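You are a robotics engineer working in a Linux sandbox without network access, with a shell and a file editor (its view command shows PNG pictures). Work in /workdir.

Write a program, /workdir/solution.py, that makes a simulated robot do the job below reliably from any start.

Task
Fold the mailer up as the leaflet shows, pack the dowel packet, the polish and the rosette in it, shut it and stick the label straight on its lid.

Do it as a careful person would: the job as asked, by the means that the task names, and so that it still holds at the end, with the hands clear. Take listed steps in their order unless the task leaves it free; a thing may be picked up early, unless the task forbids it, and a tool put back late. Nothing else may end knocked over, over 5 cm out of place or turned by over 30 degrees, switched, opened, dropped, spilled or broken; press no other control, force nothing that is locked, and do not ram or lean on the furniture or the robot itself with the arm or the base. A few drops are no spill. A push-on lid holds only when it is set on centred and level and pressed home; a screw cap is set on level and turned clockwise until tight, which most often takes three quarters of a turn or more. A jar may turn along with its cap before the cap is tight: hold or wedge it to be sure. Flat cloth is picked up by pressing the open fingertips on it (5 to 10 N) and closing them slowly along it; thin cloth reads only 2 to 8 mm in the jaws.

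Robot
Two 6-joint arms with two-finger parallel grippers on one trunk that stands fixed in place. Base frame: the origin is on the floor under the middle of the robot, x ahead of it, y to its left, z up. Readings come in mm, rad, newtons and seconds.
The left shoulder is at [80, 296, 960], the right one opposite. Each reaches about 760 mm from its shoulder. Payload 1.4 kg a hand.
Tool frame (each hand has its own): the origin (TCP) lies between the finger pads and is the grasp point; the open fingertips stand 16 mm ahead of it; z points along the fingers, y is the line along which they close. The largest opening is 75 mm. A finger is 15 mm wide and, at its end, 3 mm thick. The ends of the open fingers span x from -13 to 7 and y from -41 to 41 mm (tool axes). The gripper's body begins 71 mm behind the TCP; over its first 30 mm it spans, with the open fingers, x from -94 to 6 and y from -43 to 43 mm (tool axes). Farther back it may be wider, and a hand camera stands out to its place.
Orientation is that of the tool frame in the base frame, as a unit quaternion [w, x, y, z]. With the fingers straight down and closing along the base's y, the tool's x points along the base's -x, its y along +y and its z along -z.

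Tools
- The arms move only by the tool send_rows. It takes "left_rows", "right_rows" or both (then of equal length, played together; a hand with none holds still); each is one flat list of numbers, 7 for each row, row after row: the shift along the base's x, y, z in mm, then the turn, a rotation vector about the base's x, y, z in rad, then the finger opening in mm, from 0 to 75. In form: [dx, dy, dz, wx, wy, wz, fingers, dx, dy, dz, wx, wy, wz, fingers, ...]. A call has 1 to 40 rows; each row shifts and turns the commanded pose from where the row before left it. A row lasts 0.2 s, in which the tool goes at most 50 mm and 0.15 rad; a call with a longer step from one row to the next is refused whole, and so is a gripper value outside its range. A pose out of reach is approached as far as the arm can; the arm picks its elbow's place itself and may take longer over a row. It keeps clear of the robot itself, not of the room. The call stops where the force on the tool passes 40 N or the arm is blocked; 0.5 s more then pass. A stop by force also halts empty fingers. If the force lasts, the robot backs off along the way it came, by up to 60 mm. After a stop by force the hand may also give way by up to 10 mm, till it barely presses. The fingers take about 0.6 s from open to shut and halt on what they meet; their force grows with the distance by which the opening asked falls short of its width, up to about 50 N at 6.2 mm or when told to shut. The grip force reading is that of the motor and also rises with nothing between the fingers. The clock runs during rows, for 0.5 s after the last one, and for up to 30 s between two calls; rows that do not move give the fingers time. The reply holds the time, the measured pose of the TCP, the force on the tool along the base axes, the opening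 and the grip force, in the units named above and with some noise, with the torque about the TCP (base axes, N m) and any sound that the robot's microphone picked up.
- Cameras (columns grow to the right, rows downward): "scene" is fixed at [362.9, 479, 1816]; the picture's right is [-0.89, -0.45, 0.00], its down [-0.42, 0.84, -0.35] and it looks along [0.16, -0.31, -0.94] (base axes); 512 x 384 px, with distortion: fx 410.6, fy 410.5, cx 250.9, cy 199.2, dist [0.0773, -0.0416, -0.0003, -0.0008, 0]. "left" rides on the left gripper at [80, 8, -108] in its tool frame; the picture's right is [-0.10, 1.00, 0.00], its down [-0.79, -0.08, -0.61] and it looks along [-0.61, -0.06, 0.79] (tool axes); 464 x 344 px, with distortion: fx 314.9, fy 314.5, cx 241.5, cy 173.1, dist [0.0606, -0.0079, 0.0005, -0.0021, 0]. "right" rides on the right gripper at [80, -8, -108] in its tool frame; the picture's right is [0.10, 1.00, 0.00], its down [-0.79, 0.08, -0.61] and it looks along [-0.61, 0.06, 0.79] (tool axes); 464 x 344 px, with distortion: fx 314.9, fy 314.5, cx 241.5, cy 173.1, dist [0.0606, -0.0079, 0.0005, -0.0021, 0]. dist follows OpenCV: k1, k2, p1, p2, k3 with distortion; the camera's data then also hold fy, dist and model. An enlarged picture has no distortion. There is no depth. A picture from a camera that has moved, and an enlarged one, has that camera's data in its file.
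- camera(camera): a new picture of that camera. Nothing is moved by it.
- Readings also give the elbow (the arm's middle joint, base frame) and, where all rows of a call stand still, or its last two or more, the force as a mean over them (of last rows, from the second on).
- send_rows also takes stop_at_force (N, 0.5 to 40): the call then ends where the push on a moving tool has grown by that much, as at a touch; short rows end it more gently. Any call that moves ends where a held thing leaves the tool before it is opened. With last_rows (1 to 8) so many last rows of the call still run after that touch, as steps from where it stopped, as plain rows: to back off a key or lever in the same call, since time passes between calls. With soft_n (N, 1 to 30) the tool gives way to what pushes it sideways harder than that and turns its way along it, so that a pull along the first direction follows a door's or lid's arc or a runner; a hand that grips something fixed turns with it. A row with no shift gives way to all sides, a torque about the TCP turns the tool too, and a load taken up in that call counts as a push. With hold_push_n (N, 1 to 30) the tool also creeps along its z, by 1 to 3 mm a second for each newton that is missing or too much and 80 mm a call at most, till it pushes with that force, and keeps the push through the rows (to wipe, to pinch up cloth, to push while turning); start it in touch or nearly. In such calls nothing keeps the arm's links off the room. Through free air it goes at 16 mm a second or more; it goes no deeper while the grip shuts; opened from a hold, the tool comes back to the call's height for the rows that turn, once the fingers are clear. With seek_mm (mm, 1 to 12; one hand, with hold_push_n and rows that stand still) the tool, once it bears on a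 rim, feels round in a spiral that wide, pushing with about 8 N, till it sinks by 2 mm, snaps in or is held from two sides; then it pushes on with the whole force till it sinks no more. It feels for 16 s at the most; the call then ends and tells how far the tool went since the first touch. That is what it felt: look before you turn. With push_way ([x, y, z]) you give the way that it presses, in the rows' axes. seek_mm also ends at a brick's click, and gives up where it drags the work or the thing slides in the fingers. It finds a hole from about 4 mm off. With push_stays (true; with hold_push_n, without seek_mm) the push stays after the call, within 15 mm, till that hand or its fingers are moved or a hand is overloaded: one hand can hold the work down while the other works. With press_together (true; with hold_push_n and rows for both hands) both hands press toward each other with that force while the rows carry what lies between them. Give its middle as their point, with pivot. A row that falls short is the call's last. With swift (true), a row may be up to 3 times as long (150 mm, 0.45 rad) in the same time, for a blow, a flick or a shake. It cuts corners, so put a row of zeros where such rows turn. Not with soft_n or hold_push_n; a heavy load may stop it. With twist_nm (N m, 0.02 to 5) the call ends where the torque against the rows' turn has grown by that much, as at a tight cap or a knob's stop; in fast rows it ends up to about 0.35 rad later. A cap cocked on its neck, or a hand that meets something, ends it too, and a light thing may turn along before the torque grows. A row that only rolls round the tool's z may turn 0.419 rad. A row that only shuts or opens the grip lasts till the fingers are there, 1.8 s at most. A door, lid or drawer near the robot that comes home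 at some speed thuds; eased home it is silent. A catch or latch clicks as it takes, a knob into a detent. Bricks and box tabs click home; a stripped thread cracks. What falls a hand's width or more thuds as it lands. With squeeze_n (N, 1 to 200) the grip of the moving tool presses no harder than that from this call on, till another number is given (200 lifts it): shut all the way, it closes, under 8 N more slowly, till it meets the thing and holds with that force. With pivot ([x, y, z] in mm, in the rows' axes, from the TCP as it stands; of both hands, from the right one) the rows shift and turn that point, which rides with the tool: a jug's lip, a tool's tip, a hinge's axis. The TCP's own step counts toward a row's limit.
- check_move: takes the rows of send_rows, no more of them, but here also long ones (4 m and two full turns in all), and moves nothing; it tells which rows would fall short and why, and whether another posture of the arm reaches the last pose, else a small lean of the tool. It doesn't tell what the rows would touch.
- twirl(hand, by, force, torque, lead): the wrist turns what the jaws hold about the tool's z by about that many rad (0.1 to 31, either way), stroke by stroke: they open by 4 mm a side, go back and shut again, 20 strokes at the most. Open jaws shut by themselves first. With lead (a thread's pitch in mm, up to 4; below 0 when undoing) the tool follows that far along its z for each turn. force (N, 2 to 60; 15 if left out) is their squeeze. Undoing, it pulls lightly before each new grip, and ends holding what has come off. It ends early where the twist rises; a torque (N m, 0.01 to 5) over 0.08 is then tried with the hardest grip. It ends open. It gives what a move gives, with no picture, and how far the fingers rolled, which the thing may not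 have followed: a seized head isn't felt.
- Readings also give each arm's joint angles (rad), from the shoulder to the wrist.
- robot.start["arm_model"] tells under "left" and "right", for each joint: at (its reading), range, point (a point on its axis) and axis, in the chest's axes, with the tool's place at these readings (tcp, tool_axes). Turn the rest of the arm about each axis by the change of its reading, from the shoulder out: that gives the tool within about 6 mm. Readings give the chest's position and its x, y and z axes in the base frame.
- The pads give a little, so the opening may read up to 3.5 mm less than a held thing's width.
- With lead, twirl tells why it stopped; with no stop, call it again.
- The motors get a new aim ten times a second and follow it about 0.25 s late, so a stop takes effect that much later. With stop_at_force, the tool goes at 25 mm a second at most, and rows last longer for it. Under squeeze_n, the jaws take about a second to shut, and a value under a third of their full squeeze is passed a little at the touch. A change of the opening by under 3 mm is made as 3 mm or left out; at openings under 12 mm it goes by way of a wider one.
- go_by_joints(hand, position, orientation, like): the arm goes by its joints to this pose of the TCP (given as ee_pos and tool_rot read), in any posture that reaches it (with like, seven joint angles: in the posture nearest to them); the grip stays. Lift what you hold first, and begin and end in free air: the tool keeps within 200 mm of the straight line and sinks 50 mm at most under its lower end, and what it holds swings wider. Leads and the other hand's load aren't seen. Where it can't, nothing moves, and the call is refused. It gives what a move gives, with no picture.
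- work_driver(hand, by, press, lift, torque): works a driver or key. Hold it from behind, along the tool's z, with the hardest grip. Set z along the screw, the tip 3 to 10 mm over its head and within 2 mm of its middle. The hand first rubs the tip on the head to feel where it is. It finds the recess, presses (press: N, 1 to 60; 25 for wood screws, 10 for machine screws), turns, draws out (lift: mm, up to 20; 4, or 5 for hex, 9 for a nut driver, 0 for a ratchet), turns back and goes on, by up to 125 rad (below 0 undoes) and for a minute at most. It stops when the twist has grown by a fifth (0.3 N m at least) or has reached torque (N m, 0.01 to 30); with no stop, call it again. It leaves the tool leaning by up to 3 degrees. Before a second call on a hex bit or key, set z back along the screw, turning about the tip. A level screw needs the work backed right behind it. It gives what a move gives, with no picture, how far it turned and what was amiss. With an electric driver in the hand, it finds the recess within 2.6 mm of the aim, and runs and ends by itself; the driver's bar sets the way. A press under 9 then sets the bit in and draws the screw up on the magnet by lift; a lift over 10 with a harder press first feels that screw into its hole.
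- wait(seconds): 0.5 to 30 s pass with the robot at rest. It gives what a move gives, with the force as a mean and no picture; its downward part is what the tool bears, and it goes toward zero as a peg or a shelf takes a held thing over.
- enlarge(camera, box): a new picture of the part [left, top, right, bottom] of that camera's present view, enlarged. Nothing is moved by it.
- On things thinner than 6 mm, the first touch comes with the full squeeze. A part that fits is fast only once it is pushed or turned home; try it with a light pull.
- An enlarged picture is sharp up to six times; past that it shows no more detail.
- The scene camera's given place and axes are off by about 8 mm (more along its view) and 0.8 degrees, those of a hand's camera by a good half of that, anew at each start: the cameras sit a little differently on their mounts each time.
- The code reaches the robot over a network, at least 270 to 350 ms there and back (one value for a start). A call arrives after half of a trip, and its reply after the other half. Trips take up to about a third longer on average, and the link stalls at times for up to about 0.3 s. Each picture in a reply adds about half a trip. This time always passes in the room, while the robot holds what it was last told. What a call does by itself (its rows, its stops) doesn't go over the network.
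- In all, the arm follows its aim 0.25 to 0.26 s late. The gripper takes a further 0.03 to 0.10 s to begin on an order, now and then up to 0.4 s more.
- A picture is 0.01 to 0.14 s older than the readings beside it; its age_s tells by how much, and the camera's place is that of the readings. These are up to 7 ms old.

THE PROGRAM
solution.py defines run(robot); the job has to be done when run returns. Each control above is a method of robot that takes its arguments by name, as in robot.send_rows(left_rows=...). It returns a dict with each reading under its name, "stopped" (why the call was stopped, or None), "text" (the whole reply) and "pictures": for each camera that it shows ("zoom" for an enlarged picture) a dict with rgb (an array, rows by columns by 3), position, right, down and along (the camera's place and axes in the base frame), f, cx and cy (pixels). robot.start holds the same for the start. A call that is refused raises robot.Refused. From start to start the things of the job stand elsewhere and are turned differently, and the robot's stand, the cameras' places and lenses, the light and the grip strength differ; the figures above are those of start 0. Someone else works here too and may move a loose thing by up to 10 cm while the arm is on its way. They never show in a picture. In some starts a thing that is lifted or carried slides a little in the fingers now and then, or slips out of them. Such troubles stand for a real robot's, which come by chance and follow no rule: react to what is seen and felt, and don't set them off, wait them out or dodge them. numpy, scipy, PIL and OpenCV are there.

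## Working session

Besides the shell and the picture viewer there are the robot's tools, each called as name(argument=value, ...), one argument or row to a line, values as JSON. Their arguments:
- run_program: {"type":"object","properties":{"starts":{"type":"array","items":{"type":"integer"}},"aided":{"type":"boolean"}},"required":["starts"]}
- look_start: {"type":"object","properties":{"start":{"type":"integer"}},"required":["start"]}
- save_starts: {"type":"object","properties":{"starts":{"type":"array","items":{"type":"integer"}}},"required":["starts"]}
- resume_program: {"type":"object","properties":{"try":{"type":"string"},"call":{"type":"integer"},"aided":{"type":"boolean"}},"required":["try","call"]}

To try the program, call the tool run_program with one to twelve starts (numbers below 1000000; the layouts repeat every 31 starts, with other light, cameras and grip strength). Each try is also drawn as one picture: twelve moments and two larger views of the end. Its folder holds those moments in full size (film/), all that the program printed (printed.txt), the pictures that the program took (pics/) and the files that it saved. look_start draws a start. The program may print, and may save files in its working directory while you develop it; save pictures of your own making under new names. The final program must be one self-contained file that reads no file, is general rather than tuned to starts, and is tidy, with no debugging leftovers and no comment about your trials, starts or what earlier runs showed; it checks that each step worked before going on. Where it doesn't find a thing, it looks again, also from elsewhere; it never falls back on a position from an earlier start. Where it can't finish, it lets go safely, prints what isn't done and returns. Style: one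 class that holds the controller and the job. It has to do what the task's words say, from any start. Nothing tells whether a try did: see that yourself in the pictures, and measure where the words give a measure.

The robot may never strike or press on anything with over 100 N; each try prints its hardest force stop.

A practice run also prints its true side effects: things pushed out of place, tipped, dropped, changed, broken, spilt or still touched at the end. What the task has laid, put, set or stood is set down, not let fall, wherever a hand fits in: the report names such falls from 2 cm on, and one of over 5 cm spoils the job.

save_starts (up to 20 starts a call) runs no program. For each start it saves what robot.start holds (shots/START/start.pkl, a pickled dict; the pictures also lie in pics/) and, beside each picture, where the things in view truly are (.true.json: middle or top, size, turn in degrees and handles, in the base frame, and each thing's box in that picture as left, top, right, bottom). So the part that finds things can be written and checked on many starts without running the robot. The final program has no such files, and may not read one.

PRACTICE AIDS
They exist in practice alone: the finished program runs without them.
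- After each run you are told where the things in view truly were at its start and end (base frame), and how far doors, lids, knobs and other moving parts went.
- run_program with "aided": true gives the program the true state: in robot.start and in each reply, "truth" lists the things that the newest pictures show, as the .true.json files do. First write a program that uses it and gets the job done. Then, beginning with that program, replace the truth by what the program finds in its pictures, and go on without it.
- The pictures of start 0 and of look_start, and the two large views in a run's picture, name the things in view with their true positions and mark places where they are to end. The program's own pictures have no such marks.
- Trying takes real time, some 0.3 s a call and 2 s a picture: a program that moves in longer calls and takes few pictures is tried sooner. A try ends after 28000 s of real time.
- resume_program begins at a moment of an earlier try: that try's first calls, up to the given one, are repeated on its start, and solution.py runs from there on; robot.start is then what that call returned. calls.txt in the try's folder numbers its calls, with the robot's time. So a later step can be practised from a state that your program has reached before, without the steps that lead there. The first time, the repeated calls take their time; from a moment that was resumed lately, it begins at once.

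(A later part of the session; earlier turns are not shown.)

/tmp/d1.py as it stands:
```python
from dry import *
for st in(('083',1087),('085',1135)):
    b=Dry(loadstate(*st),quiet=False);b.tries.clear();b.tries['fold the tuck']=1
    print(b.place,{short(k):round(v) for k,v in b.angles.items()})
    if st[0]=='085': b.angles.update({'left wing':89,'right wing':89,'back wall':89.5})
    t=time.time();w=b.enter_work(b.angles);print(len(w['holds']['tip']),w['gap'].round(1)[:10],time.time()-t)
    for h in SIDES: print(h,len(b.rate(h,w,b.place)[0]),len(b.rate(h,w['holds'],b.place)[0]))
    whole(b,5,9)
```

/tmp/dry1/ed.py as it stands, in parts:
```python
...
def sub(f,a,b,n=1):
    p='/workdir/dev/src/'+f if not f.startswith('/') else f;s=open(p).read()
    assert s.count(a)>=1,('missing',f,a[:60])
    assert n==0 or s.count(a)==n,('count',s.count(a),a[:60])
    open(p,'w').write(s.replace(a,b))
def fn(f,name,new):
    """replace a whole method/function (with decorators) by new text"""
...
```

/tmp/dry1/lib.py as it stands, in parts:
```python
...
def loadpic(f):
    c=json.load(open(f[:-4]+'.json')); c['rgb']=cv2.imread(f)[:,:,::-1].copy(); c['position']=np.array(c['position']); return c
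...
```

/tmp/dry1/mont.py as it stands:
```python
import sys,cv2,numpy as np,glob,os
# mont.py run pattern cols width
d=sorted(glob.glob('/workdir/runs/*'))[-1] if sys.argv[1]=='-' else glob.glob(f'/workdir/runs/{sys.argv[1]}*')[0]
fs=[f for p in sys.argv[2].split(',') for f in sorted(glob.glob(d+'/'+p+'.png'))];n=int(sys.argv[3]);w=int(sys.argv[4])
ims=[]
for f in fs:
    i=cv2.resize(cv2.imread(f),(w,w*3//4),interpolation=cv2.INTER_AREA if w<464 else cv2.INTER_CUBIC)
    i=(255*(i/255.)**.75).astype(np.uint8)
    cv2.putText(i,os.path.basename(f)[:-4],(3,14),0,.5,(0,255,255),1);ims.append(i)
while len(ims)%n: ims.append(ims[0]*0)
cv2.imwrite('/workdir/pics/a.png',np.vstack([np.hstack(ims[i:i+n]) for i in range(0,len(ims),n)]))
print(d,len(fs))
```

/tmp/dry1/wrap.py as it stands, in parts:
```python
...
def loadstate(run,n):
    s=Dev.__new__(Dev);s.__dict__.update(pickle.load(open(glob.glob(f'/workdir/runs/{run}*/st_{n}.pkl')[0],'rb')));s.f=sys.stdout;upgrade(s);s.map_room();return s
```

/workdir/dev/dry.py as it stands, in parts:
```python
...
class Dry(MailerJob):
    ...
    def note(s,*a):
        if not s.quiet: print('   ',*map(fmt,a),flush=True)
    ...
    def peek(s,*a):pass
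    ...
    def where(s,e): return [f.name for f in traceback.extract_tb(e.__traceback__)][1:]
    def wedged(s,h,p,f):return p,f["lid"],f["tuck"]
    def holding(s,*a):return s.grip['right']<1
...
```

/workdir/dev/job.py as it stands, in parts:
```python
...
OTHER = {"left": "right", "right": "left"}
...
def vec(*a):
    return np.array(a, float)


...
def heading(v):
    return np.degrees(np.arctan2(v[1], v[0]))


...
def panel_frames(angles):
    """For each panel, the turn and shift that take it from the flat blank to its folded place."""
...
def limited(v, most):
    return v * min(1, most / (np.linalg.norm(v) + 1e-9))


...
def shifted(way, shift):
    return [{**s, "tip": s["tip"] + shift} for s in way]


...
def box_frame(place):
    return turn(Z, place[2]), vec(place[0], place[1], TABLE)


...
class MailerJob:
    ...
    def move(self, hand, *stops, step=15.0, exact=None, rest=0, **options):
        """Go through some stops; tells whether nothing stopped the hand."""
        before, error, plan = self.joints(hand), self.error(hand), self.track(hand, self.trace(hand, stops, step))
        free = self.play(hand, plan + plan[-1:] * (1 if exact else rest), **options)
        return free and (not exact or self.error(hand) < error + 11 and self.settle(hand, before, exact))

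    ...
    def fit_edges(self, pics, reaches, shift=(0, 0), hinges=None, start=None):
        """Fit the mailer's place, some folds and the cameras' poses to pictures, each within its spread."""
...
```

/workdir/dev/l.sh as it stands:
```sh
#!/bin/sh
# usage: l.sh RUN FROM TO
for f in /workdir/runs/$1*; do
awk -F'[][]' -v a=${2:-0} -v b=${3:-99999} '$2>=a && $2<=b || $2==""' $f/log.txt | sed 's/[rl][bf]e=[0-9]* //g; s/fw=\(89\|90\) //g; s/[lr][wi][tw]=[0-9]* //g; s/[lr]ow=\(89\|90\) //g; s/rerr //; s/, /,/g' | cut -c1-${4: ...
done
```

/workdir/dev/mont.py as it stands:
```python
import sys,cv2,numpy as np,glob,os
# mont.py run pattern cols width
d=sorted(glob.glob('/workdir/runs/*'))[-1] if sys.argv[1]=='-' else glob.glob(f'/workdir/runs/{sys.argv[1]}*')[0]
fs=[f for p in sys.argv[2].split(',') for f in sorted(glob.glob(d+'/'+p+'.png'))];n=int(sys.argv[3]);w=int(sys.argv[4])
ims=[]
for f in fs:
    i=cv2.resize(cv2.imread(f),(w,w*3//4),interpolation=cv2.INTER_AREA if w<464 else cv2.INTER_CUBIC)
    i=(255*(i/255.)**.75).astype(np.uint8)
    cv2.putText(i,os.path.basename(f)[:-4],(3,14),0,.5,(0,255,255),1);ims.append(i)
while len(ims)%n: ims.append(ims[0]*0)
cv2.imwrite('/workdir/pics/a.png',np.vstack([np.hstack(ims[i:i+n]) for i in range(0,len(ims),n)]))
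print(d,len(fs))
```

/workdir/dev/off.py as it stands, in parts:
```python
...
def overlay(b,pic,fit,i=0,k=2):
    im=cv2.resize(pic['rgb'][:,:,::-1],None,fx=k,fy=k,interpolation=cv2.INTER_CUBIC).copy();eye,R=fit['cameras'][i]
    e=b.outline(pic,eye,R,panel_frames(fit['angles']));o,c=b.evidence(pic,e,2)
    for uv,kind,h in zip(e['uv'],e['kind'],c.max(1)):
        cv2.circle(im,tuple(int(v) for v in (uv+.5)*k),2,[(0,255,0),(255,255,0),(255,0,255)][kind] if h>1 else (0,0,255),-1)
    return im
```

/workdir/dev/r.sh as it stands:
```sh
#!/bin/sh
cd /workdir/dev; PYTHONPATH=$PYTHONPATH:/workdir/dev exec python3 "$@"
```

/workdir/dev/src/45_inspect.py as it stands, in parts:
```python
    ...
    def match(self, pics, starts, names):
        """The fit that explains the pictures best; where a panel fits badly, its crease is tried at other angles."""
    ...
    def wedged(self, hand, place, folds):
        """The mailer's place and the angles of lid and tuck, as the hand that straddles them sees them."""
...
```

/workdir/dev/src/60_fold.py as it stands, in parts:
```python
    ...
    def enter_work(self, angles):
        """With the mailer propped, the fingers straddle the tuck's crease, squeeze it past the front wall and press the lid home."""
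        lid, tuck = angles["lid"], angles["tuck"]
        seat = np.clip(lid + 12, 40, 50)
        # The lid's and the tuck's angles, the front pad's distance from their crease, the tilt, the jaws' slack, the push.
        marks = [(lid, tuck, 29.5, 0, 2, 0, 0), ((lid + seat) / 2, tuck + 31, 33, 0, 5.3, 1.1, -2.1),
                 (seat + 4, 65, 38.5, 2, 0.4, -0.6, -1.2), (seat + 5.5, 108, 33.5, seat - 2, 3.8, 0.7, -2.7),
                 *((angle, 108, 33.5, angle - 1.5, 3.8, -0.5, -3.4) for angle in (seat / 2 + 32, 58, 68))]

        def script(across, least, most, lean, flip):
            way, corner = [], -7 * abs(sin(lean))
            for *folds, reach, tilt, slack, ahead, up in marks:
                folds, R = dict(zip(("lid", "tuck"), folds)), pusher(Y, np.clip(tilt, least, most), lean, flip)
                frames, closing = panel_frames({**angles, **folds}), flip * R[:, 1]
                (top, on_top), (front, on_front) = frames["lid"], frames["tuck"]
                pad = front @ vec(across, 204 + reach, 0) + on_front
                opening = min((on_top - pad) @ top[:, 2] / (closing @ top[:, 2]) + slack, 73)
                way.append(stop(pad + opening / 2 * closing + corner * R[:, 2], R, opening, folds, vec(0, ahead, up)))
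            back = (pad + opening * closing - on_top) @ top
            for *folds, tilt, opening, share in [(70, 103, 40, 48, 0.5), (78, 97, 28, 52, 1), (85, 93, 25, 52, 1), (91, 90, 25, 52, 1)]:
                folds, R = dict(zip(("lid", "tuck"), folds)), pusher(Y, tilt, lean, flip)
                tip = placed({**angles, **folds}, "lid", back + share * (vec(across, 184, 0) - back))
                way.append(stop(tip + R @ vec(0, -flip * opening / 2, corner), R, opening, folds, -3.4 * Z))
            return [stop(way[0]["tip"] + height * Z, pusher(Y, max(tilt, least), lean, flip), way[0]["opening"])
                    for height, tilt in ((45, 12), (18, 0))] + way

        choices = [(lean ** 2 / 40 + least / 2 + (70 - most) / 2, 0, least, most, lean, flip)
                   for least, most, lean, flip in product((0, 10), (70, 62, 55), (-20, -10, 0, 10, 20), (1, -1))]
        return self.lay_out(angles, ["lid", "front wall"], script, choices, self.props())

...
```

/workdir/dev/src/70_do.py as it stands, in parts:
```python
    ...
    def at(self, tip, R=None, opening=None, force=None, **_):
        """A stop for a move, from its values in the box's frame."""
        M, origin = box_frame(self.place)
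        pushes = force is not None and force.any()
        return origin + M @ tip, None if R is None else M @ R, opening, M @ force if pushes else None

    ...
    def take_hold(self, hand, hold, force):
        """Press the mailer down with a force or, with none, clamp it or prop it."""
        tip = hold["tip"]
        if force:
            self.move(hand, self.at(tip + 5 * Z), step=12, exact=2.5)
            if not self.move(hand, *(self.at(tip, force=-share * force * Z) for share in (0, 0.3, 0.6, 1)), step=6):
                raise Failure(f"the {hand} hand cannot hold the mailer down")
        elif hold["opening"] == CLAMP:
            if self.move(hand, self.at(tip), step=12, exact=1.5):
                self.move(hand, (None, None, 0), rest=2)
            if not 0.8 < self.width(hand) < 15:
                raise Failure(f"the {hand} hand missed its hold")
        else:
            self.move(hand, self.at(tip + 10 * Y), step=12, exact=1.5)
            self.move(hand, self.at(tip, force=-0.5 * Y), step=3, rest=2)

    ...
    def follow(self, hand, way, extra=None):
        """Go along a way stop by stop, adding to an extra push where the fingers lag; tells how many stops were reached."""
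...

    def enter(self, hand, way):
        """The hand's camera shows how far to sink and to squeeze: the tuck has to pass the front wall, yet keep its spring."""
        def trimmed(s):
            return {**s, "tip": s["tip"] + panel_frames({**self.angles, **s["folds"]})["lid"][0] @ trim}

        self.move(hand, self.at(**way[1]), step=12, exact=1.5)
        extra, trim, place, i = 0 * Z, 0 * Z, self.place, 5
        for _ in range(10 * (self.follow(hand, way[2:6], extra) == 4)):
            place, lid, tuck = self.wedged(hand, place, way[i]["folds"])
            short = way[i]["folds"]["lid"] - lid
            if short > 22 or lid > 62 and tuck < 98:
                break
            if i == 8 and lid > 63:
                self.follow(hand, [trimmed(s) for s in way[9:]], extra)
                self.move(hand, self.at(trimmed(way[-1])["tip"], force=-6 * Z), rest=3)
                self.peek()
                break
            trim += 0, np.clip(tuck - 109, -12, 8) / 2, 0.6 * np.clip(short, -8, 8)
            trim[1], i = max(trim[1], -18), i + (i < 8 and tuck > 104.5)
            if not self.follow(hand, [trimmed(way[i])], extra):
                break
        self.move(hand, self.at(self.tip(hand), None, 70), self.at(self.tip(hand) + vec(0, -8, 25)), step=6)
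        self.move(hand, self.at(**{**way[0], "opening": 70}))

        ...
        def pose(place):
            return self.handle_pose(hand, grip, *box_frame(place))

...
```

```bash
cd /workdir/dev; ./l.sh 086 0 99999 230
```

```text
[1087] fold put the tuck in 2.5
[1087] plan left (4.0,0,0,62,0,-1) 2.5 [-8.0,56.9,41.9] [-0.9,-0.3,-0.4] [-0.4,-0.1,0.9] 0.0 0.0
[1091] refine right [0.8,0.7,-0.6] 25.1 47
[1096] hold r tipM [-6.7,52.1,33.7] err [1.4,-4.7,-8.2] 1.2 F [-1.3,2.2,-1.6] g 0.0
[1098] refine left [1.6,6.6,2.2] 96.7 130
[1100] [9,48] plan [0. 0. 0.] extra [0. 0. 0.] l tipM [2.0,23.3,169.0] err [2.0,-1.7,-1.0] 0.5 F [0.4,-0.8,1.2] g 25.7
[1101]  bw=89 rw=93 lw=88 l=9 t=53 | in ([399.0,107.0,743.0],-100.0)
[1102] [25,79] plan [ 0.   1.1 -2.1] extra [-0.3  0.1  0.3] l tipM [-3.6,2.7,139.9] err [-3.6,2.9,0.8] 1.4 F [-0.9,1.0,3.0] g 41.9
[1103]  bw=90 rw=93 lw=88 l=24 t=80 | in ([398.0,108.0,743.0],-100.0)
[1104] [44,65] plan [ 0.  -0.6 -1.2] extra [ 0.2 -0.1  0. ] l tipM [-1.0,-30.8,115.1] err [-1.0,-1.5,-1.5] 0.9 F [-0.1,2.0,0.3] g 48.0
[1105]  bw=91 rw=93 lw=88 l=39 t=77 | in ([398.0,108.0,744.0],-100.0)
[1106] [46,108] plan [ 0.   0.7 -2.7] extra [ 0.3 -0.   0.3] l tipM [-0.1,-35.7,92.8] err [-0.0,-15.9,-14.5] 3.9 F [0.3,-0.6,2.3] g 37.8
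[1107]  bw=91 rw=93 lw=88 l=57 t=87 | in ([402.0,107.0,743.0],-100.0)
[1108] [46,108] plan [ 0.   0.7 -2.7] extra [-0.   0.9  1.4] l tipM [0.6,-30.6,96.1] err [0.6,-10.8,-11.2] 2.5 F [0.3,-2.8,2.2] g 37.8
[1109]  bw=91 rw=93 lw=88 l=54 t=93 | in ([403.0,107.0,743.0],-100.0)
[1110] wedged [4.1,1.1,0.6] 57.1 89.1 91.5 pad 31.7 105.9 136
[1111] [46,108] plan [ 0.   0.7 -2.7] extra [-0.6  1.   2.8] l tipM [0.3,-14.9,105.8] err [0.3,-2.7,-0.7] 0.4 F [-0.5,-4.4,2.2] g 38.1
[1112]  bw=91 rw=93 lw=88 l=46 t=109 | in ([407.0,107.0,743.0],-100.0)
[1113] wedged [9.0,1.7,1.0] 47.4 103.1 103.2 pad 34.9 86.1 102
[1114] [46,108] plan [ 0.   0.7 -2.7] extra [-0.4  1.8  2.1] l tipM [0.8,-8.3,107.3] err [0.8,1.0,2.1] 0.5 F [-0.3,-4.6,2.6] g 38.1
[1115]  bw=90 rw=93 lw=88 l=39 t=117 | in ([407.0,106.0,743.0],-100.0)
[1116] wedged [9.9,1.5,1.1] 40.9 113.0 113.7 pad 40.9 74.6 91
[1117] [52,108] plan [ 0.  -0.5 -3.4] extra [-0.4  2.2  1.5] l tipM [-0.8,-23.8,92.1] err [-0.7,-4.3,-6.1] 1.7 F [0.4,-1.0,2.9] g 38.1
[1118]  bw=91 rw=93 lw=88 l=54 t=107 | in ([407.0,106.0,743.0],-100.0)
[1119] [52,108] plan [ 0.  -0.5 -3.4] extra [-0.5  1.9  2.3] l tipM [-1.3,-23.6,91.5] err [-1.3,-4.2,-6.7] 1.6 F [-0.2,-3.8,1.7] g 38.1
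[1120]  bw=91 rw=93 lw=88 l=54 t=107 | in ([407.0,106.0,743.0],-100.0)
[1121] wedged [10.3,0.7,1.1] 56.9 103.9 104.6 pad 38.7 74.0 89
[1122] [52,108] plan [ 0.  -0.5 -3.4] extra [-0.6  1.1  2.7] l tipM [-0.5,-20.3,94.5] err [-0.5,-4.5,-4.5] 0.9 F [0.2,-3.6,2.0] g 38.1
[1123]  bw=91 rw=93 lw=88 l=50 t=112 | in ([407.0,106.0,743.0],-100.0)
[1124] [52,108] plan [ 0.  -0.5 -3.4] extra [-0.4  1.8  2.4] l tipM [-1.2,-19.8,94.4] err [-1.2,-4.1,-4.6] 0.9 F [0.8,-3.1,2.8] g 38.1
[1125]  bw=91 rw=93 lw=88 l=50 t=112 | in ([407.0,107.0,743.0],-100.0)
[1126] wedged [10.3,0.6,1.0] 53.0 109.0 108.8 pad 39.9 76.2 89
[1127] [58,108] plan [ 0.  -0.5 -3.4] extra [-0.2  2.1  2.1] l tipM [0.1,-21.0,89.2] err [0.1,-1.3,-2.9] 0.7 F [-0.4,-1.2,2.8] g 38.1
[1128]  bw=91 rw=93 lw=88 l=55 t=114 | in ([407.0,106.0,743.0],-100.0)
[1129] [58,108] plan [ 0.  -0.5 -3.4] extra [-0.4  1.5  2.6] l tipM [-0.5,-20.9,88.7] err [-0.5,-1.2,-3.4] 0.9 F [-0.0,-1.3,0.8] g 38.1
[1130]  bw=91 rw=93 lw=88 l=55 t=114 | in ([407.0,106.0,743.0],-100.0)
[1131] wedged [11.4,0.9,1.0] 57.4 110.3 110.4 pad 40.3 57.4 84
[1132] [68,108] plan [ 0.  -0.5 -3.4] extra [-0.5  0.8  2.9] l tipM [-0.1,-28.8,75.8] err [-0.1,-4.4,-2.6] 1.2 F [-0.7,-1.8,2.4] g 38.1
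[1133]  bw=91 rw=93 lw=88 l=66 t=105 | in ([408.0,106.0,743.0],-100.0)
[1134] [68,108] plan [ 0.  -0.5 -3.4] extra [-0.2  2.2  2.1] l tipM [-0.5,-28.9,75.2] err [-0.5,-4.5,-3.2] 1.1 F [0.6,-4.3,2.6] g 38.1
[1135]  bw=91 rw=93 lw=88 l=66 t=105 | in ([408.0,107.0,743.0],-100.0)
[1136] wedged [12.0,-0.6,1.0] 53.9 109.4 95.3 pad 62.3 46.8 109
[1137] [70,103] plan [-0.  -0.  -3.4] extra [0.  2.8 1.2] l tipM [0.9,-17.0,87.9] err [0.9,15.5,13.6] 4.1 F [-0.5,-0.2,0.6] g 48.4
[1138]  bw=91 rw=93 lw=88 l=49 t=66 | in ([407.0,107.0,743.0],-100.0)
[1139] [70,103] plan [-0.  -0.  -3.4] extra [0.2 1.7 0.4] l tipM [-2.3,-15.4,88.1] err [-2.3,17.1,13.8] 4.3 F [1.1,-2.6,5.0] g 48.4
[1140]  bw=91 rw=93 lw=88 l=49 t=66 | in ([407.0,107.0,743.0],-100.0)
[1142] peek bw=90 rw=93 lw=88 l=63 t=58 | in ([408.0,106.0,746.0],-100.0)
[1146] MARK done t 3245.3
[1148] match 1 63.8 173.8 ['tuck']
[1150] match 2 63.6 379.3 []
[1150] seen [392.4,104.0,-100.5] bw=90 l=36 t=58 lw=89 rw=89 | true bw=90 rw=93 lw=88 l=32 t=60 (([395.0,106.0,743.0],-100.0),([391.0,106.0,741.0],-100.0)) 6.1
[1150] MARK put the tuck in t 3261.3
[1150] fold put the tuck in 4.8
[1150] plan left (7.5,0,0,55,0,1) 4.8 [8.6,55.8,43.1] [-0.8,-0.5,-0.4] [-0.1,-0.5,0.9] 0.0 0.0
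[1153] refine right [-0.2,1.4,-0.3] 5.1 62
[1154] unmoved? 279.7 423 [-0.1,0.0,-0.0]
[1159] hold r tipM [8.9,52.3,38.8] err [0.3,-3.5,-4.3] 0.9 F [-1.2,3.1,-1.7] g 0.0
[1161] refine left [0.2,5.4,3.2] 34.7 60
[1164] [36,58] plan [0. 0. 0.] extra [0. 0. 0.] l tipM [-0.1,-21.3,136.4] err [-0.1,-2.4,1.8] 0.5 F [0.2,-0.3,1.1] g 33.8
[1165]  bw=90 rw=93 lw=88 l=33 t=63 | in ([389.0,107.0,743.0],-101.0)
[1166] [42,89] plan [ 0.   1.1 -2.1] extra [-0.1  0.3 -0.6] l tipM [-3.1,-19.5,105.3] err [-3.1,-4.9,-2.8] 1.1 F [-0.2,-1.6,1.9] g 52.1
[1167]  bw=90 rw=93 lw=88 l=43 t=89 | in ([391.0,109.0,743.0],-102.0)
[1168] [52,65] plan [ 0.  -0.6 -1.2] extra [0.2 0.6 0. ] l tipM [-0.2,-32.9,97.7] err [-0.2,0.3,-3.0] 0.7 F [0.1,1.8,0.8] g 56.1
[1169]  bw=90 rw=93 lw=88 l=50 t=79 | in ([386.0,108.0,743.0],-102.0)
[1170] [54,108] plan [ 0.   0.7 -2.7] extra [0.3 0.4 1. ] l tipM [-1.6,-34.8,87.1] err [-1.6,-8.1,-9.1] 2.6 F [-1.9,-1.5,2.3] g 37.8
[1171]  bw=90 rw=93 lw=88 l=60 t=97 | in ([393.0,109.0,743.0],-102.0)
[1172] [54,108] plan [ 0.   0.7 -2.7] extra [0.2 1.2 1.9] l tipM [1.0,-31.6,89.5] err [1.1,-4.9,-6.7] 1.4 F [-0.7,-2.0,0.7] g 37.8
[1173]  bw=90 rw=93 lw=88 l=57 t=102 | in ([393.0,107.0,743.0],-102.0)
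[1174] wedged [3.5,-1.8,-2.1] 59.9 98.6 100.6 pad 35.0 65.5 103
[1175] [54,108] plan [ 0.   0.7 -2.7] extra [-0.2  1.3  2.7] l tipM [-0.7,-18.9,99.1] err [-0.7,1.6,3.2] 0.5 F [-0.5,-4.2,1.2] g 37.8
[1176]  bw=90 rw=93 lw=88 l=48 t=115 | in ([394.0,107.0,743.0],-103.0)
[1177] [54,108] plan [ 0.   0.7 -2.7] extra [-0.   1.6  2. ] l tipM [-2.9,-17.0,100.2] err [-2.9,3.5,4.3] 1.0 F [-0.5,-2.0,1.5] g 37.8
[1178]  bw=90 rw=93 lw=88 l=47 t=116 | in ([394.0,107.0,743.0],-102.0)
[1179] wedged [8.0,-1.9,-1.8] 49.1 112.0 112.4 pad 39.7 76.0 89
[1180] [56,108] plan [ 0.  -0.5 -3.4] extra [0.5 1.1 1.6] l tipM [-1.3,-32.8,85.2] err [-1.3,-6.3,-7.4] 2.4 F [0.0,-1.8,1.8] g 37.8
[1181]  bw=90 rw=93 lw=88 l=61 t=100 | in ([395.0,107.0,743.0],-102.0)
[1182] [56,108] plan [ 0.  -0.5 -3.4] extra [0.3 2.2 2. ] l tipM [0.7,-31.4,86.9] err [0.7,-4.8,-5.7] 1.9 F [0.2,-2.4,1.2] g 37.8
[1183]  bw=90 rw=93 lw=88 l=59 t=102 | in ([395.0,106.0,743.0],-102.0)
[1184] wedged [6.7,-4.0,-2.4] 62.4 99.4 101.5 pad 35.7 61.3 83
[1185] [56,108] plan [ 0.  -0.5 -3.4] extra [-0.   2.4  1.8] l tipM [-3.5,-24.5,88.2] err [-3.5,-3.9,-4.8] 1.5 F [-0.6,-3.3,1.2] g 37.8
[1186]  bw=90 rw=93 lw=88 l=57 t=112 | in ([395.0,105.0,743.0],-103.0)
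[1187] [56,108] plan [ 0.  -0.5 -3.4] extra [0.2 2.4 1.8] l tipM [-4.6,-23.4,87.2] err [-4.6,-2.8,-5.7] 1.5 F [-0.7,-2.4,2.1] g 37.8
[1188]  bw=90 rw=93 lw=88 l=56 t=113 | in ([395.0,104.0,743.0],-102.0)
[1189] wedged [7.8,-3.2,-1.9] 58.9 110.6 109.7 pad 39.4 62.6 83
[1190] [58,108] plan [ 0.  -0.5 -3.4] extra [0.6 1.5 2.6] l tipM [0.3,-23.2,89.5] err [0.3,-2.1,-2.7] 1.1 F [-0.5,-2.2,2.3] g 37.8
[1191]  bw=90 rw=93 lw=88 l=55 t=114 | in ([395.0,102.0,743.0],-102.0)
[1192] [58,108] plan [ 0.  -0.5 -3.4] extra [0.4 1.6 2.5] l tipM [-0.2,-22.3,89.8] err [-0.2,-1.3,-2.4] 1.0 F [-0.8,-1.3,1.0] g 37.8
[1193]  bw=90 rw=93 lw=88 l=55 t=114 | in ([395.0,102.0,743.0],-102.0)
[1194] wedged [7.5,-5.8,-1.6] 57.5 112.1 111.0 pad 39.7 64.4 84
[1195] [68,108] plan [ 0.  -0.5 -3.4] extra [0.3 1.4 2.7] l tipM [0.4,-26.3,78.2] err [0.4,-1.3,0.2] 0.5 F [0.7,-1.2,2.3] g 37.8
[1196]  bw=90 rw=93 lw=88 l=64 t=109 | in ([395.0,102.0,743.0],-102.0)
[1197] wedged [9.7,-9.4,-1.7] 89.4 -74.8 79.3 pad 5.0 56.8 117
[1198] [70,103] plan [-0.  -0.  -3.4] extra [0.2 2.2 2. ] l tipM [4.5,-14.8,92.4] err [4.5,18.2,18.7] 5.2 F [0.4,-1.8,3.0] g 47.1
[1199]  bw=90 rw=93 lw=88 l=45 t=105 | in ([395.0,100.0,743.0],-100.0)
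[1201] peek bw=90 rw=93 lw=88 l=58 t=94 | in ([395.0,100.0,743.0],-100.0)
[1205] MARK done t 3371.2
[1207] match 1 60.7 154.1 ['tuck']
[1209] match 2 61.9 341.0 []
[1209] seen [383.7,98.8,-99.1] bw=90 l=37 t=61 lw=89 rw=89 | true bw=90 rw=93 lw=88 l=33 t=63 (([387.0,101.0,743.0],-98.0),([383.0,101.0,741.0],-98.0)) 6.5
[1209] MARK put the tuck in t 3388.8
[1209] fold put the tuck in 6.3
[1209] Traceback (most recent call last):
  File "/workdir/dev/wrap.py",line 82,in go_on
    s.persist(step);s.mark('STEP '+name)
    ~~~~~~~~~^^^^^^
  File "/workdir/dev/job.py",line 2564,in persist
    if not step():
           ~~~~^^
  File "/workdir/dev/job.py",line 2438,in shut_once
    return self.fold_once(self.next_flaps)
           ~~~~~~~~~~~~~~^^^^^^^^^^^^^^^^^
  File "/workdir/dev/job.py",line 2420,in fold_once
    self.begin(name)
    ~~~~~~~~~~^^^^^^
  File "/workdir/dev/wrap.py",line 88,in begin
                                          ^^^^^^^^^^^^^^^^^^^^^^^^^^^^^^^^^
TimeoutError: tries put the tuck in
```

```bash
cd /workdir/dev; ls ../runs/086*/ | grep png | tr '\n' ' '; python3 mont.py 086 'p1130s,p1131l,p1135s,p1136l,p1138s,p1142s' 3 512
```

```text
film.png p1091r.png p1098l.png p1101s.png p1103s.png p1105s.png p1107s.png p1109s.png p1110l.png p1112s.png p1113l.png p1115s.png p1116l.png p1118s.png p1120s.png p1121l.png p1123s.png p1125s.png p1126l.png p1128s.png p1130s.png p1131l.png p1133s.png p1135s.png p1136l.png p1138s.png p1140s.png p1142s.png p1148s.png p1150l.png p1153r.png p1154s.png p1161l.png p1165s.png p1167s.png p1169s.png p1171s.png p1173s.png p1174l.png p1176s.png p1178s.png p1179l.png p1181s.png p1183s.png p1184l.png p1186s.png p1188s.png p1189l.png p1191s.png p1193s.png p1194l.png p1196s.png p1197l.png p1199s.png p1201s.png p1207s.png p1209l.png /workdir/runs/086_start20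 6
```

View /workdir/pics/a.png

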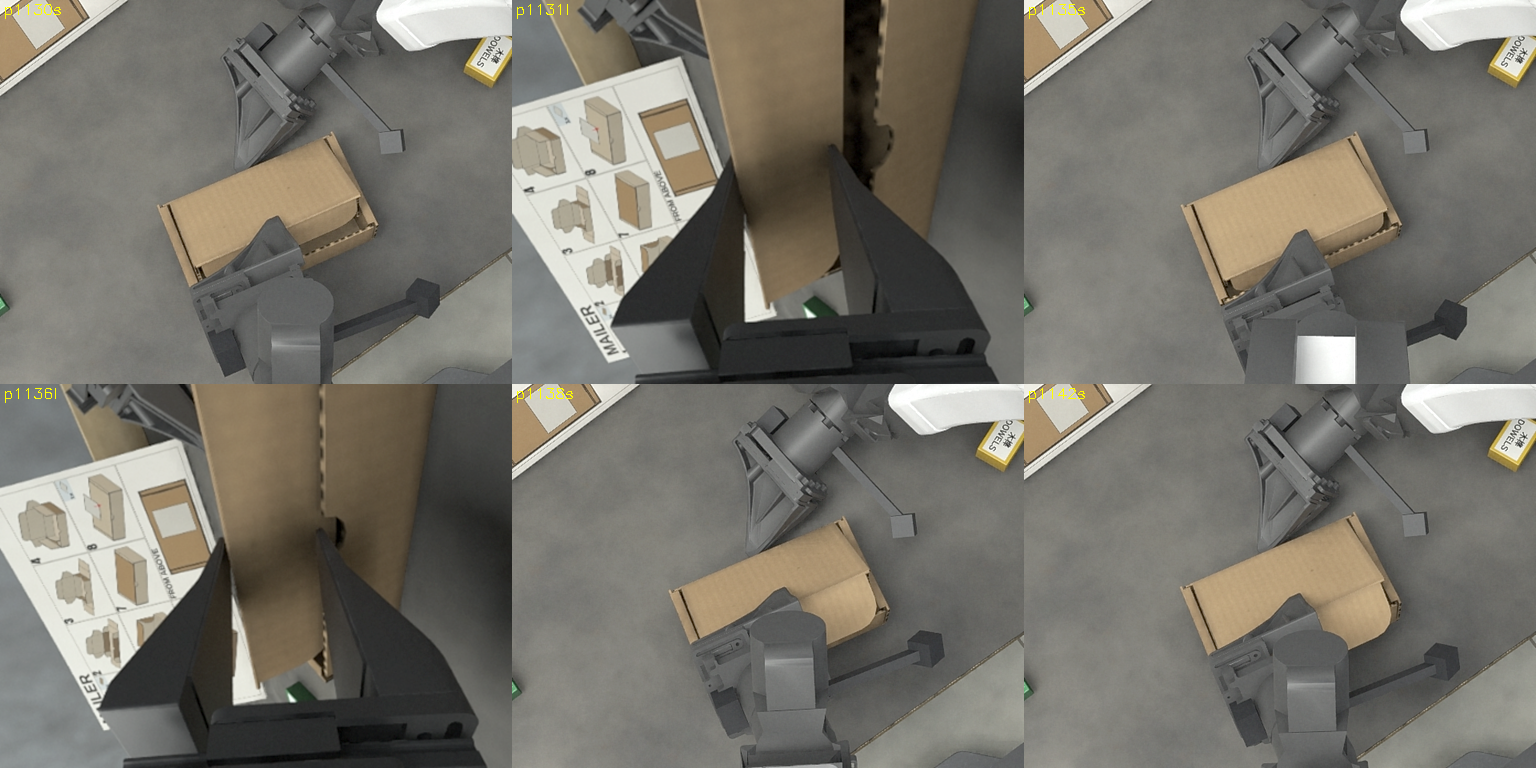

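```bash
cd /workdir/dev; sed -n '/def fit_edges/,/^    def [a-z]*(/p' src/30_vision.py | head -90; grep -n "def overlay" -A22 off.py
```

```text
    def fit_edges(self, pics, reaches, shift=(0, 0), hinges=None, start=None):
        """Fit the mailer's place, some folds and the cameras' poses to pictures, each within its spread."""
        hinges, start = hinges or {}, start or dict(place=self.place, angles=self.angles)
        n = 3 + len(hinges)
        spread = np.r_[shift[0], shift[0], shift[1], list(hinges.values()),
                       np.repeat([pic["doubt"] for pic in pics], 3)] + 1e-6
        x = np.zeros(len(spread))
        x[n:n + len(start.get("mounts", ()))] = start.get("mounts", ())

        def state():
            M, origin = box_frame(start["place"] + x[:3])
            folds = {name: start["angles"][name] + a for name, a in zip(hinges, x[3:])}
            return start["place"] + x[:3], {**start["angles"], **folds}, [
                ((pic["at"] + pic["R"] @ own[:3] - origin) @ M, M.T @ pic["R"] @ exp(own[3:]))
                for pic, own in zip(pics, x[n:].reshape(-1, 6))]

        for reach in reaches:
            (place, angles, cameras), rows = state(), []
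            frames = panel_frames(angles)
            for i, (pic, (eye, R)) in enumerate(zip(pics, cameras)):
                edges = self.outline(pic, eye, R, frames)
                offsets, clear = self.evidence(pic, edges, reach)
                j = np.argmax(np.minimum(clear, 3 + clear / 4) * np.exp(-0.5 * (offsets / reach) ** 2), 1)
                j = j.clip(1, len(offsets) - 2)
                a, b, c = (clear[np.arange(len(j)), j + step] for step in (-1, 0, 1))
                offset = offsets[j] + 0.5 * np.clip(0.5 * (a - c) / np.minimum(a - 2 * b + c, -1e-3), -1, 1)
                P, d = edges["point"], (edges["point"] - eye) @ R
                moves = [*(box_frame(place)[0][:2] @ R), np.radians(cross(Z, P)) @ R]
                for name in hinges:
                    axes, t = frames[name]
                    swing = cross(axes @ PANELS[name]["axis"], P - axes @ PANELS[name]["hinge"] - t)
                    moves.append(np.radians(swing) @ R * RIDES[name][edges["panel"], None])
                moves += [-axis for axis in (X, Y, Z)] + [-cross(axis, d) for axis in (X, Y, Z)]
                J = np.zeros((len(P), len(x)))
                J[:, np.r_[:n, n + 6 * i:n + 6 * i + 6]] = np.stack(
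                    [dot(pixel(d + 1e-5 * move, pic) - edges["uv"], edges["out"]) / 1e-5 for move in moves], 1)
                weight = (b > 1) * np.where(edges["kind"] == SHADE, 0.08, 0.25)
                rows.append((J, offset, weight, np.maximum(1.2, 0.8 * pic["f"] / d[:, 2]), edges["panel"], b))
            J, offset, weight, leeway, panel, clear = (np.concatenate(part) for part in zip(*rows))
            change = np.zeros(len(x))
            for _ in range(6):
                w = weight / (1 + ((offset - J @ change) / max(0.5, reach / 5)) ** 2) / max(0.5, reach / 3) ** 2
                H = J.T @ (J * w[:, None])
                change = np.linalg.solve(H + np.diag(spread ** -2), J.T @ (w * offset) - x * spread ** -2)
            x += change
        place, angles, cameras = state()
        return dict(place=place, angles=angles, cameras=cameras, mounts=x[n:], H=H, panel=panel,
                    spread=dict(zip(hinges, np.sqrt(np.diag(np.linalg.inv(H + np.diag(spread ** -2))))[3:])),
                    hit=np.clip(clear - 0.5, 0, 1) * (np.abs(offset - J @ change) < leeway))

    # ---------------------------------------------------------------- calibration

    def sight(self, pic):
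46:def overlay(b,pic,fit,i=0,k=2):
47-    im=cv2.resize(pic['rgb'][:,:,::-1],None,fx=k,fy=k,interpolation=cv2.INTER_CUBIC).copy();eye,R=fit['cameras'][i]
48-    e=b.outline(pic,eye,R,panel_frames(fit['angles']));o,c=b.evidence(pic,e,2)
49-    for uv,kind,h in zip(e['uv'],e['kind'],c.max(1)):
50-        cv2.circle(im,tuple(int(v) for v in (uv+.5)*k),2,[(0,255,0),(255,255,0),(255,0,255)][kind] if h>1 else (0,0,255),-1)
51-    return im
```

```bash
cd /workdir/dev; cat > /tmp/w1.py <<'E'
from off import *
import re
def truths(run):
    out=[]
    for l in open(glob.glob(f'/workdir/runs/{run}*/log.txt')[0]):
        m=re.match(r'\[(\d+)\].*? l=(\d+) t=(\d+).*in \(\[([\d.]+), ([\d.]+)',l)
        if m: out.append([float(v) for v in m.groups()])
    return np.array(out)
def est(b,pic,fit,hand='left'):
    tip,axes,w,_=pic['poses'][hand];(eye,R),(top,shift)=fit['cameras'][0],panel_frames(fit['angles'])['lid']
    pads=eye+(tip+np.outer((1,-1),axes[:,1])*w/2-pic['at'])@pic['R']@R.T
    pad=(pads[pads[:,1].argmin()]-shift)@top-vec(0,204,CARD/2);back=(pads[pads[:,1].argmax()]-shift)@top-vec(0,204,0)
    M,o=box_frame(pic['place']);return pads.mean(0)-(tip-o)@M,heading(pad[1:])+3.5,np.hypot(*pad[1:]),back[1:]
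if __name__=='__main__':
  b=loadstate('083',1087);T=truths('086');ims=[]
  for seq in([(1110,46),(1113,46),(1116,46),(1121,52),(1126,52),(1131,58),(1136,68)],[(1174,54),(1179,54),(1184,56),(1189,56),(1194,58),(1197,68)]):
    place=None
    for n,l0 in seq:
        pic=loadpic(glob.glob(f'/workdir/runs/086*/p{n}l.png')[0]);b.angles=pic['angles'];b.place=pic['place'];t=T[T[:,0]<n][-1];t0=time.time()
        first=place is None;place=b.place if first else place
        starts=[dict(place=place,angles={**b.angles,'lid':l0+l,'tuck':108+k}) for l,k in product(range(-12,13,6),(-16,-6,4))]
        fits=[b.fit_edges([pic],(16,10,6,3,2),(3,.7),{'lid':6,'tuck':8},s) for s in starts]
        fits.sort(key=lambda f:-f['hit'].sum());fit=fits[0];place=fit['place']
        d,tk,r,back=est(b,pic,fit)
        print(n,'true',t[1:],'fit',*(f"{v:.0f}" for v in(fit['angles']['lid'],fit['angles']['tuck'],tk,r)),'back',back.round(),'d',d.round(1),'hit',fit['hit'].sum().round(),len(fit['hit']),[f"{f['angles']['lid']:.0f}/{f['angles']['tuck']:.0f}/{f['hit'].sum():.0f}" for f in fits[1:6]],round(time.time()-t0,1))
        if n in(1131,1136,1197): ims.append(overlay(b,pic,fit))
  cv2.imwrite('/workdir/pics/a.png',cv2.resize(np.hstack(ims),None,fx=.7,fy=.7,interpolation=cv2.INTER_AREA))
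E
./r.sh /tmp/w1.py
```

```text
1110 true [ 54.  93. 403. 107.] fit 57 91 90 32 back [-12.  -2.] d [ 1.2 -4.3 -2. ] hit 105.0 136 ['57/91/104', '57/91/104', '57/91/99', '57/113/90', '56/111/71'] 0.3
1113 true [ 46. 109. 407. 107.] fit 48 105 106 35 back [-14.  -2.] d [ 1.  -8.7 -2.7] hit 108.0 138 ['48/106/95', '64/101/85', '63/100/84', '48/104/83', '48/104/82'] 0.3
1116 true [ 39. 117. 407. 106.] fit 41 113 114 42 back [-16.   2.] d [ 2.  -9.3 -1.6] hit 72.0 87 ['60/98/68', '41/113/64', '54/87/58', '41/105/55', '38/104/55'] 0.3
1121 true [ 54. 107. 407. 106.] fit 57 104 104 39 back [-12.   2.] d [ 1.9 -9.9 -3.5] hit 72.0 88 ['57/104/72', '57/103/72', '57/103/72', '57/103/72', '57/99/60'] 0.3
1126 true [ 50. 112. 407. 107.] fit 53 109 109 40 back [-13.   2.] d [ 1.9 -9.5 -2.6] hit 77.0 90 ['53/109/76', '53/109/76', '53/95/64', '65/104/55', '61/106/52'] 0.3
1131 true [ 55. 114. 407. 106.] fit 58 110 110 40 back [-13.   2.] d [  2.4 -10.9  -3.4] hit 57.0 83 ['58/111/57', '58/111/56', '58/110/56', '65/105/49', '67/109/48'] 0.3
1136 true [ 66. 105. 408. 107.] fit 63 95 104 47 back [-10.  10.] d [  0.2 -11.7  -3.4] hit 48.0 76 ['64/102/47', '54/94/45', '54/97/43', '54/112/42', '68/105/42'] 0.3
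1174 true [ 57. 102. 393. 107.] fit 60 101 99 35 back [-13.   0.] d [ 0.  -3.5 -2.9] hit 64.0 100 ['61/103/58', '55/88/58', '60/92/57', '66/112/50', '67/100/39'] 0.3
1179 true [ 47. 116. 394. 107.] fit 74 108 -150 5 back [-21. -35.] d [ 0.6 -8.5 -2.8] hit 78.0 152 ['50/112/72', '50/113/71', '61/111/65', '55/100/63', '46/101/60'] 0.3
1184 true [ 59. 102. 395. 106.] fit 61 97 101 38 back [-10.   2.] d [-0.4 -6.5 -4.3] hit 67.0 87 ['61/97/57', '61/97/57', '63/101/56', '61/96/55', '68/112/49'] 0.3
1189 true [ 56. 113. 395. 104.] fit 59 109 110 39 back [-14.   1.] d [-0.6 -8.2 -3.2] hit 61.0 81 ['59/110/60', '60/88/58', '61/114/55', '68/109/55', '64/102/54'] 0.6
1194 true [ 55. 114. 395. 102.] fit 58 110 112 40 back [-14.   1.] d [-3.4 -8.2 -4.4] hit 57.0 80 ['69/109/54', '58/110/52', '57/110/52', '70/112/52', '64/100/49'] 0.4
1197 true [ 64. 109. 395. 102.] fit 67 108 106 36 back [-16.  -0.] d [-1.6 -8.9 -4.6] hit 62.0 95 ['64/101/50', '64/108/49', '67/98/47', '75/109/45', '61/99/45'] 0.3
```

View /workdir/pics/a.png

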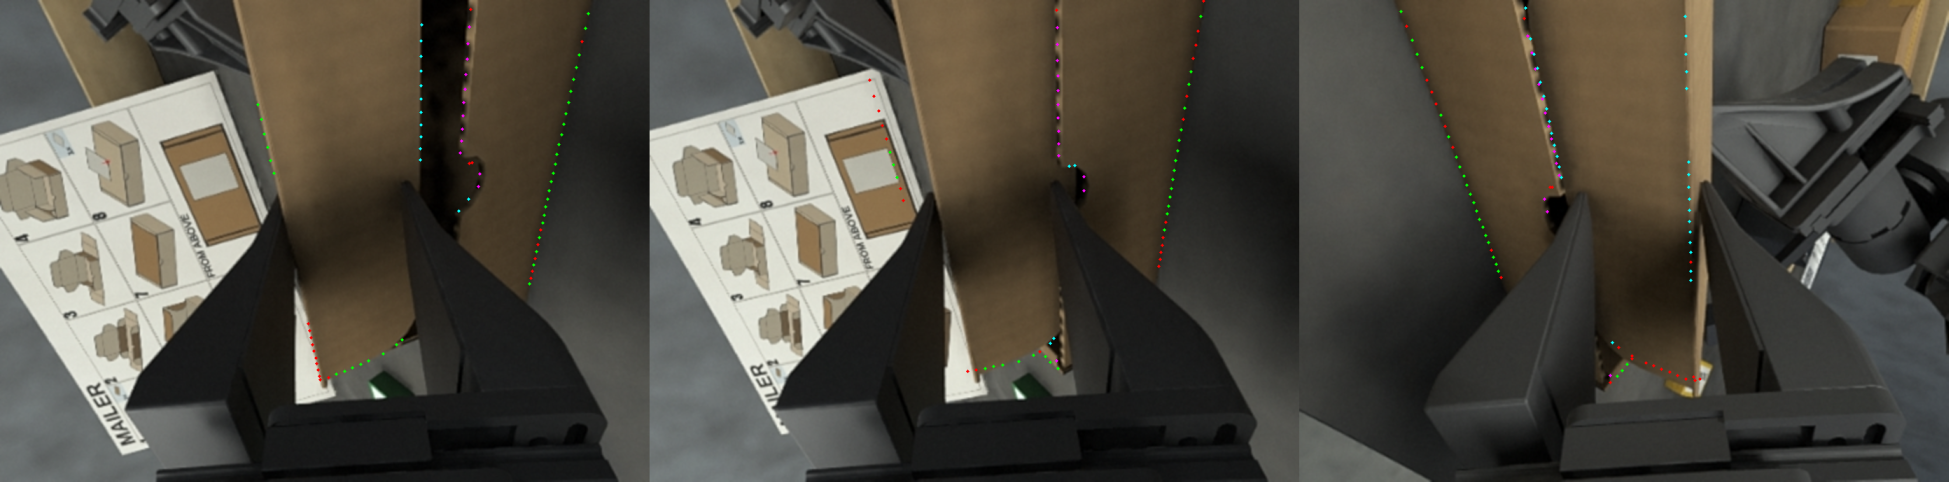

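```bash
cd /workdir/dev; cat > /tmp/e3.py <<'E'
from ed import *
fn('45_inspect.py','wedged','''    def wedged(self, hand, shift, folds):
        """How far the mailer has yielded, as the hand that straddles lid and tuck sees it; None if the tuck has escaped."""
        pic, tip, M = self.look(hand), self.pose(hand)[0], box_frame(self.place)[0]
        starts = [dict(place=self.place + M @ shift * [1, 1, 0], angles={**self.angles, "lid": folds["lid"] + lid, "tuck": tuck})
                  for lid, tuck in [*product((-10, -4, 2, 8), (92, 102, 112)), (-24, 62), (-12, 62), (0, 66)]]
        fit = max((self.fit_edges([pic], (16, 10, 6, 3, 2), (4, 1), {"lid": 6, "tuck": 8}, start) for start in starts),
                  key=lambda fit: (fit["hit"] - 0.5).sum())
        eye, R = fit["cameras"][0]
        seen = self.tip(hand) - eye - R @ ((tip - pic["at"]) @ pic["R"])
        self.note("wedged", seen, fit["angles"]["lid"], fit["angles"]["tuck"], fit["hit"].sum(), len(fit["hit"]), "prop", self.tip(OTHER[hand]))
        if fit["hit"].mean() < 0.5:
            return shift
        return shift + limited(seen - shift, 8) if fit["angles"]["tuck"] > 75 else None
''')
fn('70_do.py','enter','''    def enter(self, hand, way):
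        """The hand's camera keeps the fingers on their way as the mailer yields: the tuck has to pass the front wall."""
        self.move(hand, self.at(**way[1]), step=12, exact=1.5)
        extra, shift, i = 0 * Z, 0 * Z, 5
        for look in range(10 * (self.follow(hand, way[2:6], extra) == 4)):
            shift = self.wedged(hand, shift, way[i]["folds"])
            if shift is None:
                break
            i += np.linalg.norm((way[i]["tip"] + shift - self.tip(hand))[1:]) < 4 + look / 3
            reached = self.follow(hand, shifted(way[i:] if i == 9 else [way[i]], shift), extra)
            if i == 9 and reached > 2:
                self.move(hand, self.at(way[-1]["tip"] + shift, force=-6 * Z), rest=3)
                self.peek()
            if i == 9 or not reached:
                break
        self.move(hand, self.at(self.tip(hand), None, 70), self.at(self.tip(hand) + vec(0, -8, 25)), step=6)
        self.move(hand, self.at(**{**way[0], "opening": 70}))
''')
sub('70_do.py','self.move(hand, self.at(tip, force=-0.5 * Y), step=3, rest=2)','self.move(hand, self.at(tip), step=3, rest=2)',1)
sub('60_fold.py','''(seat + 5.5, 108, 33.5, seat - 2, 3.8, 0.7, -2.7),
                 *((angle, 108, 33.5, angle - 1.5, 3.8, -0.5, -3.4) for angle in (seat / 2 + 32, 58, 68))]''','''(seat + 5.5, 108, 33.5, seat - 2, 3.8, 1.4, -2),
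                 *((angle, 108, 33.5, angle - 1.5, 3.8, 1.3, -2) for angle in (seat / 2 + 32, 58, 68))]''',1)
sub('60_fold.py','''[(70, 103, 40, 48, 0.5), (78, 97, 28, 52, 1), (85, 93, 25, 52, 1), (91, 90, 25, 52, 1)]:''','''[(70, 103, 50, 38, 0.5), (74, 100, 38, 46, 1), (80, 96, 28, 52, 1),
                                                 (86, 93, 25, 52, 1), (91, 90, 25, 52, 1)]:''',1)
sub('60_fold.py','''R, opening, folds, -3.4 * Z))''','''R, opening, folds, vec(0, -0.6, -2.6)))''',1)
sub('/workdir/dev/dry.py','def wedged(s,h,p,f):return p,f["lid"],f["tuck"]','def wedged(s,h,p,f):return p',1)
E
./r.sh /tmp/e3.py; sh build.sh; ./r.sh /tmp/d1.py | cut -c1-150; cat > /tmp/w2.py <<'E'
from off import *
b=loadstate('083',1087)
for seq in([(1110,46),(1113,46),(1116,46),(1121,52),(1126,52),(1131,58),(1136,68)],[(1174,54),(1179,54),(1184,56),(1189,56),(1194,58),(1197,68)]):
    sh=0*Z
    for n,l0 in seq:
        pic=loadpic(glob.glob(f'/workdir/runs/086*/p{n}l.png')[0]);b.angles=pic['angles'];b.place=pic['place']
        b.look=lambda h:pic;b.pose=lambda h:pic['poses'][h][:2]
        sh=b.wedged('left',sh,{'lid':l0})
E
./r.sh /tmp/w2.py
```

```text
[ 403.42376906  104.22413149 -101.23330134] {'fw': 90, 'bw': 90, 'l': 9, 't': 48, 'lfe': 89, 'rfe': 89, 'lbe': 89, 'rbe': 89, 'lw': 89, 'rw': 93, 'low
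700 [7. 7. 7. 7. 7. 7. 7. 7. 7. 7.] 0.6974036693572998
left 26 0
right 0 29
    fold put the tuck in 2.5
    plan left (4.0, 0, 0, 62, 0, -1) 2.5 [-8.0, 56.9, 41.9] [-0.9, -0.3, -0.4] [-0.4, -0.1, 0.9] 0.0 0.0
  ptti:l 3 <stm>    label right (0.0, 1, [52, 0, -1]) 15.0 (array([ 582.80603027, -161.95866394,  815.        ]), np.float64(-150.14734077453613)) {'n
    near (array([ 582.80603027, -161.95866394,  815.        ]), np.float64(-150.14734077453613))
 <ttl> <liotl>    plan left (0.0, 1, 0, -1) 15.0
  :l 15 <pio>  | 211s cpu 2
[ 425.37163564   99.02481888 -100.85140648] {'fw': 90, 'bw': 90, 'l': 37, 't': 51, 'lfe': 89, 'rfe': 89, 'lbe': 89, 'rbe': 89, 'lw': 88, 'rw': 94, 'lo
700 [7. 7. 7. 7. 7. 7. 7. 7. 7. 7.] 0.9827826023101807
left 37 0
right 6 30
    fold put the tuck in 8.4
    plan left (4.0, 0, 0, 62, 0, 1) 8.4 [-7.0, 56.9, 38.1] [-0.9, -0.2, -0.4] [-0.3, -0.5, 0.8] 0.0 0.0
  ptti:l 8 <stm>    label right (0.0, 1, [52, 0, -1]) 15.0 (array([ 582.80603027, -161.95866394,  815.        ]), np.float64(-150.14734077453613)) {'n
    near (array([ 582.80603027, -161.95866394,  815.        ]), np.float64(-150.14734077453613))
 <ttl> <liotl>    plan left (1.5, 1, 15, -1) 13.5
  :l 14 <pio>  | 213s cpu 2
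[1087] wedged [-1.7, 4.5, 1.5] 57.3 91.1 104.5 135 prop [-8.9, 54.1, 34.5]
[1087] wedged [-1.2, 8.8, 2.7] 47.8 104.4 108.7 138 prop [-9.0, 57.9, 34.5]
[1087] wedged [-2.9, 9.6, 1.2] 41.1 113.9 74.7 89 prop [-9.1, 58.3, 34.8]
[1087] wedged [-2.8, 10.1, 3.3] 57.0 104.7 74.0 89 prop [-9.3, 58.0, 35.3]
[1087] wedged [-2.8, 9.9, 2.1] 53.2 108.6 76.2 90 prop [-9.4, 58.2, 35.8]
[1087] wedged [-2.6, 10.8, 3.4] 57.7 110.6 58.8 85 prop [-9.4, 58.2, 36.5]
[1087] wedged [-0.8, 11.9, 3.2] 62.9 94.9 44.7 75 prop [-9.5, 58.3, 37.1]
[1087] wedged [-0.2, 3.3, 3.2] 55.9 89.2 51.2 74 prop [6.8, 54.9, 39.4]
[1087] wedged [-0.3, 8.5, 2.8] 49.3 112.1 72.2 85 prop [6.6, 56.5, 39.5]
[1087] wedged [1.2, 7.0, 3.3] 60.8 96.5 55.6 76 prop [6.4, 57.0, 39.8]
[1087] wedged [0.7, 8.0, 3.6] 58.9 109.6 61.4 82 prop [6.4, 57.6, 40.2]
[1087] wedged [4.1, 8.3, 4.3] 57.6 110.6 60.5 82 prop [6.4, 57.8, 40.7]
[1087] wedged [4.1, 9.6, 3.7] 63.5 98.5 50.9 76 prop [6.4, 57.9, 40.9]
```

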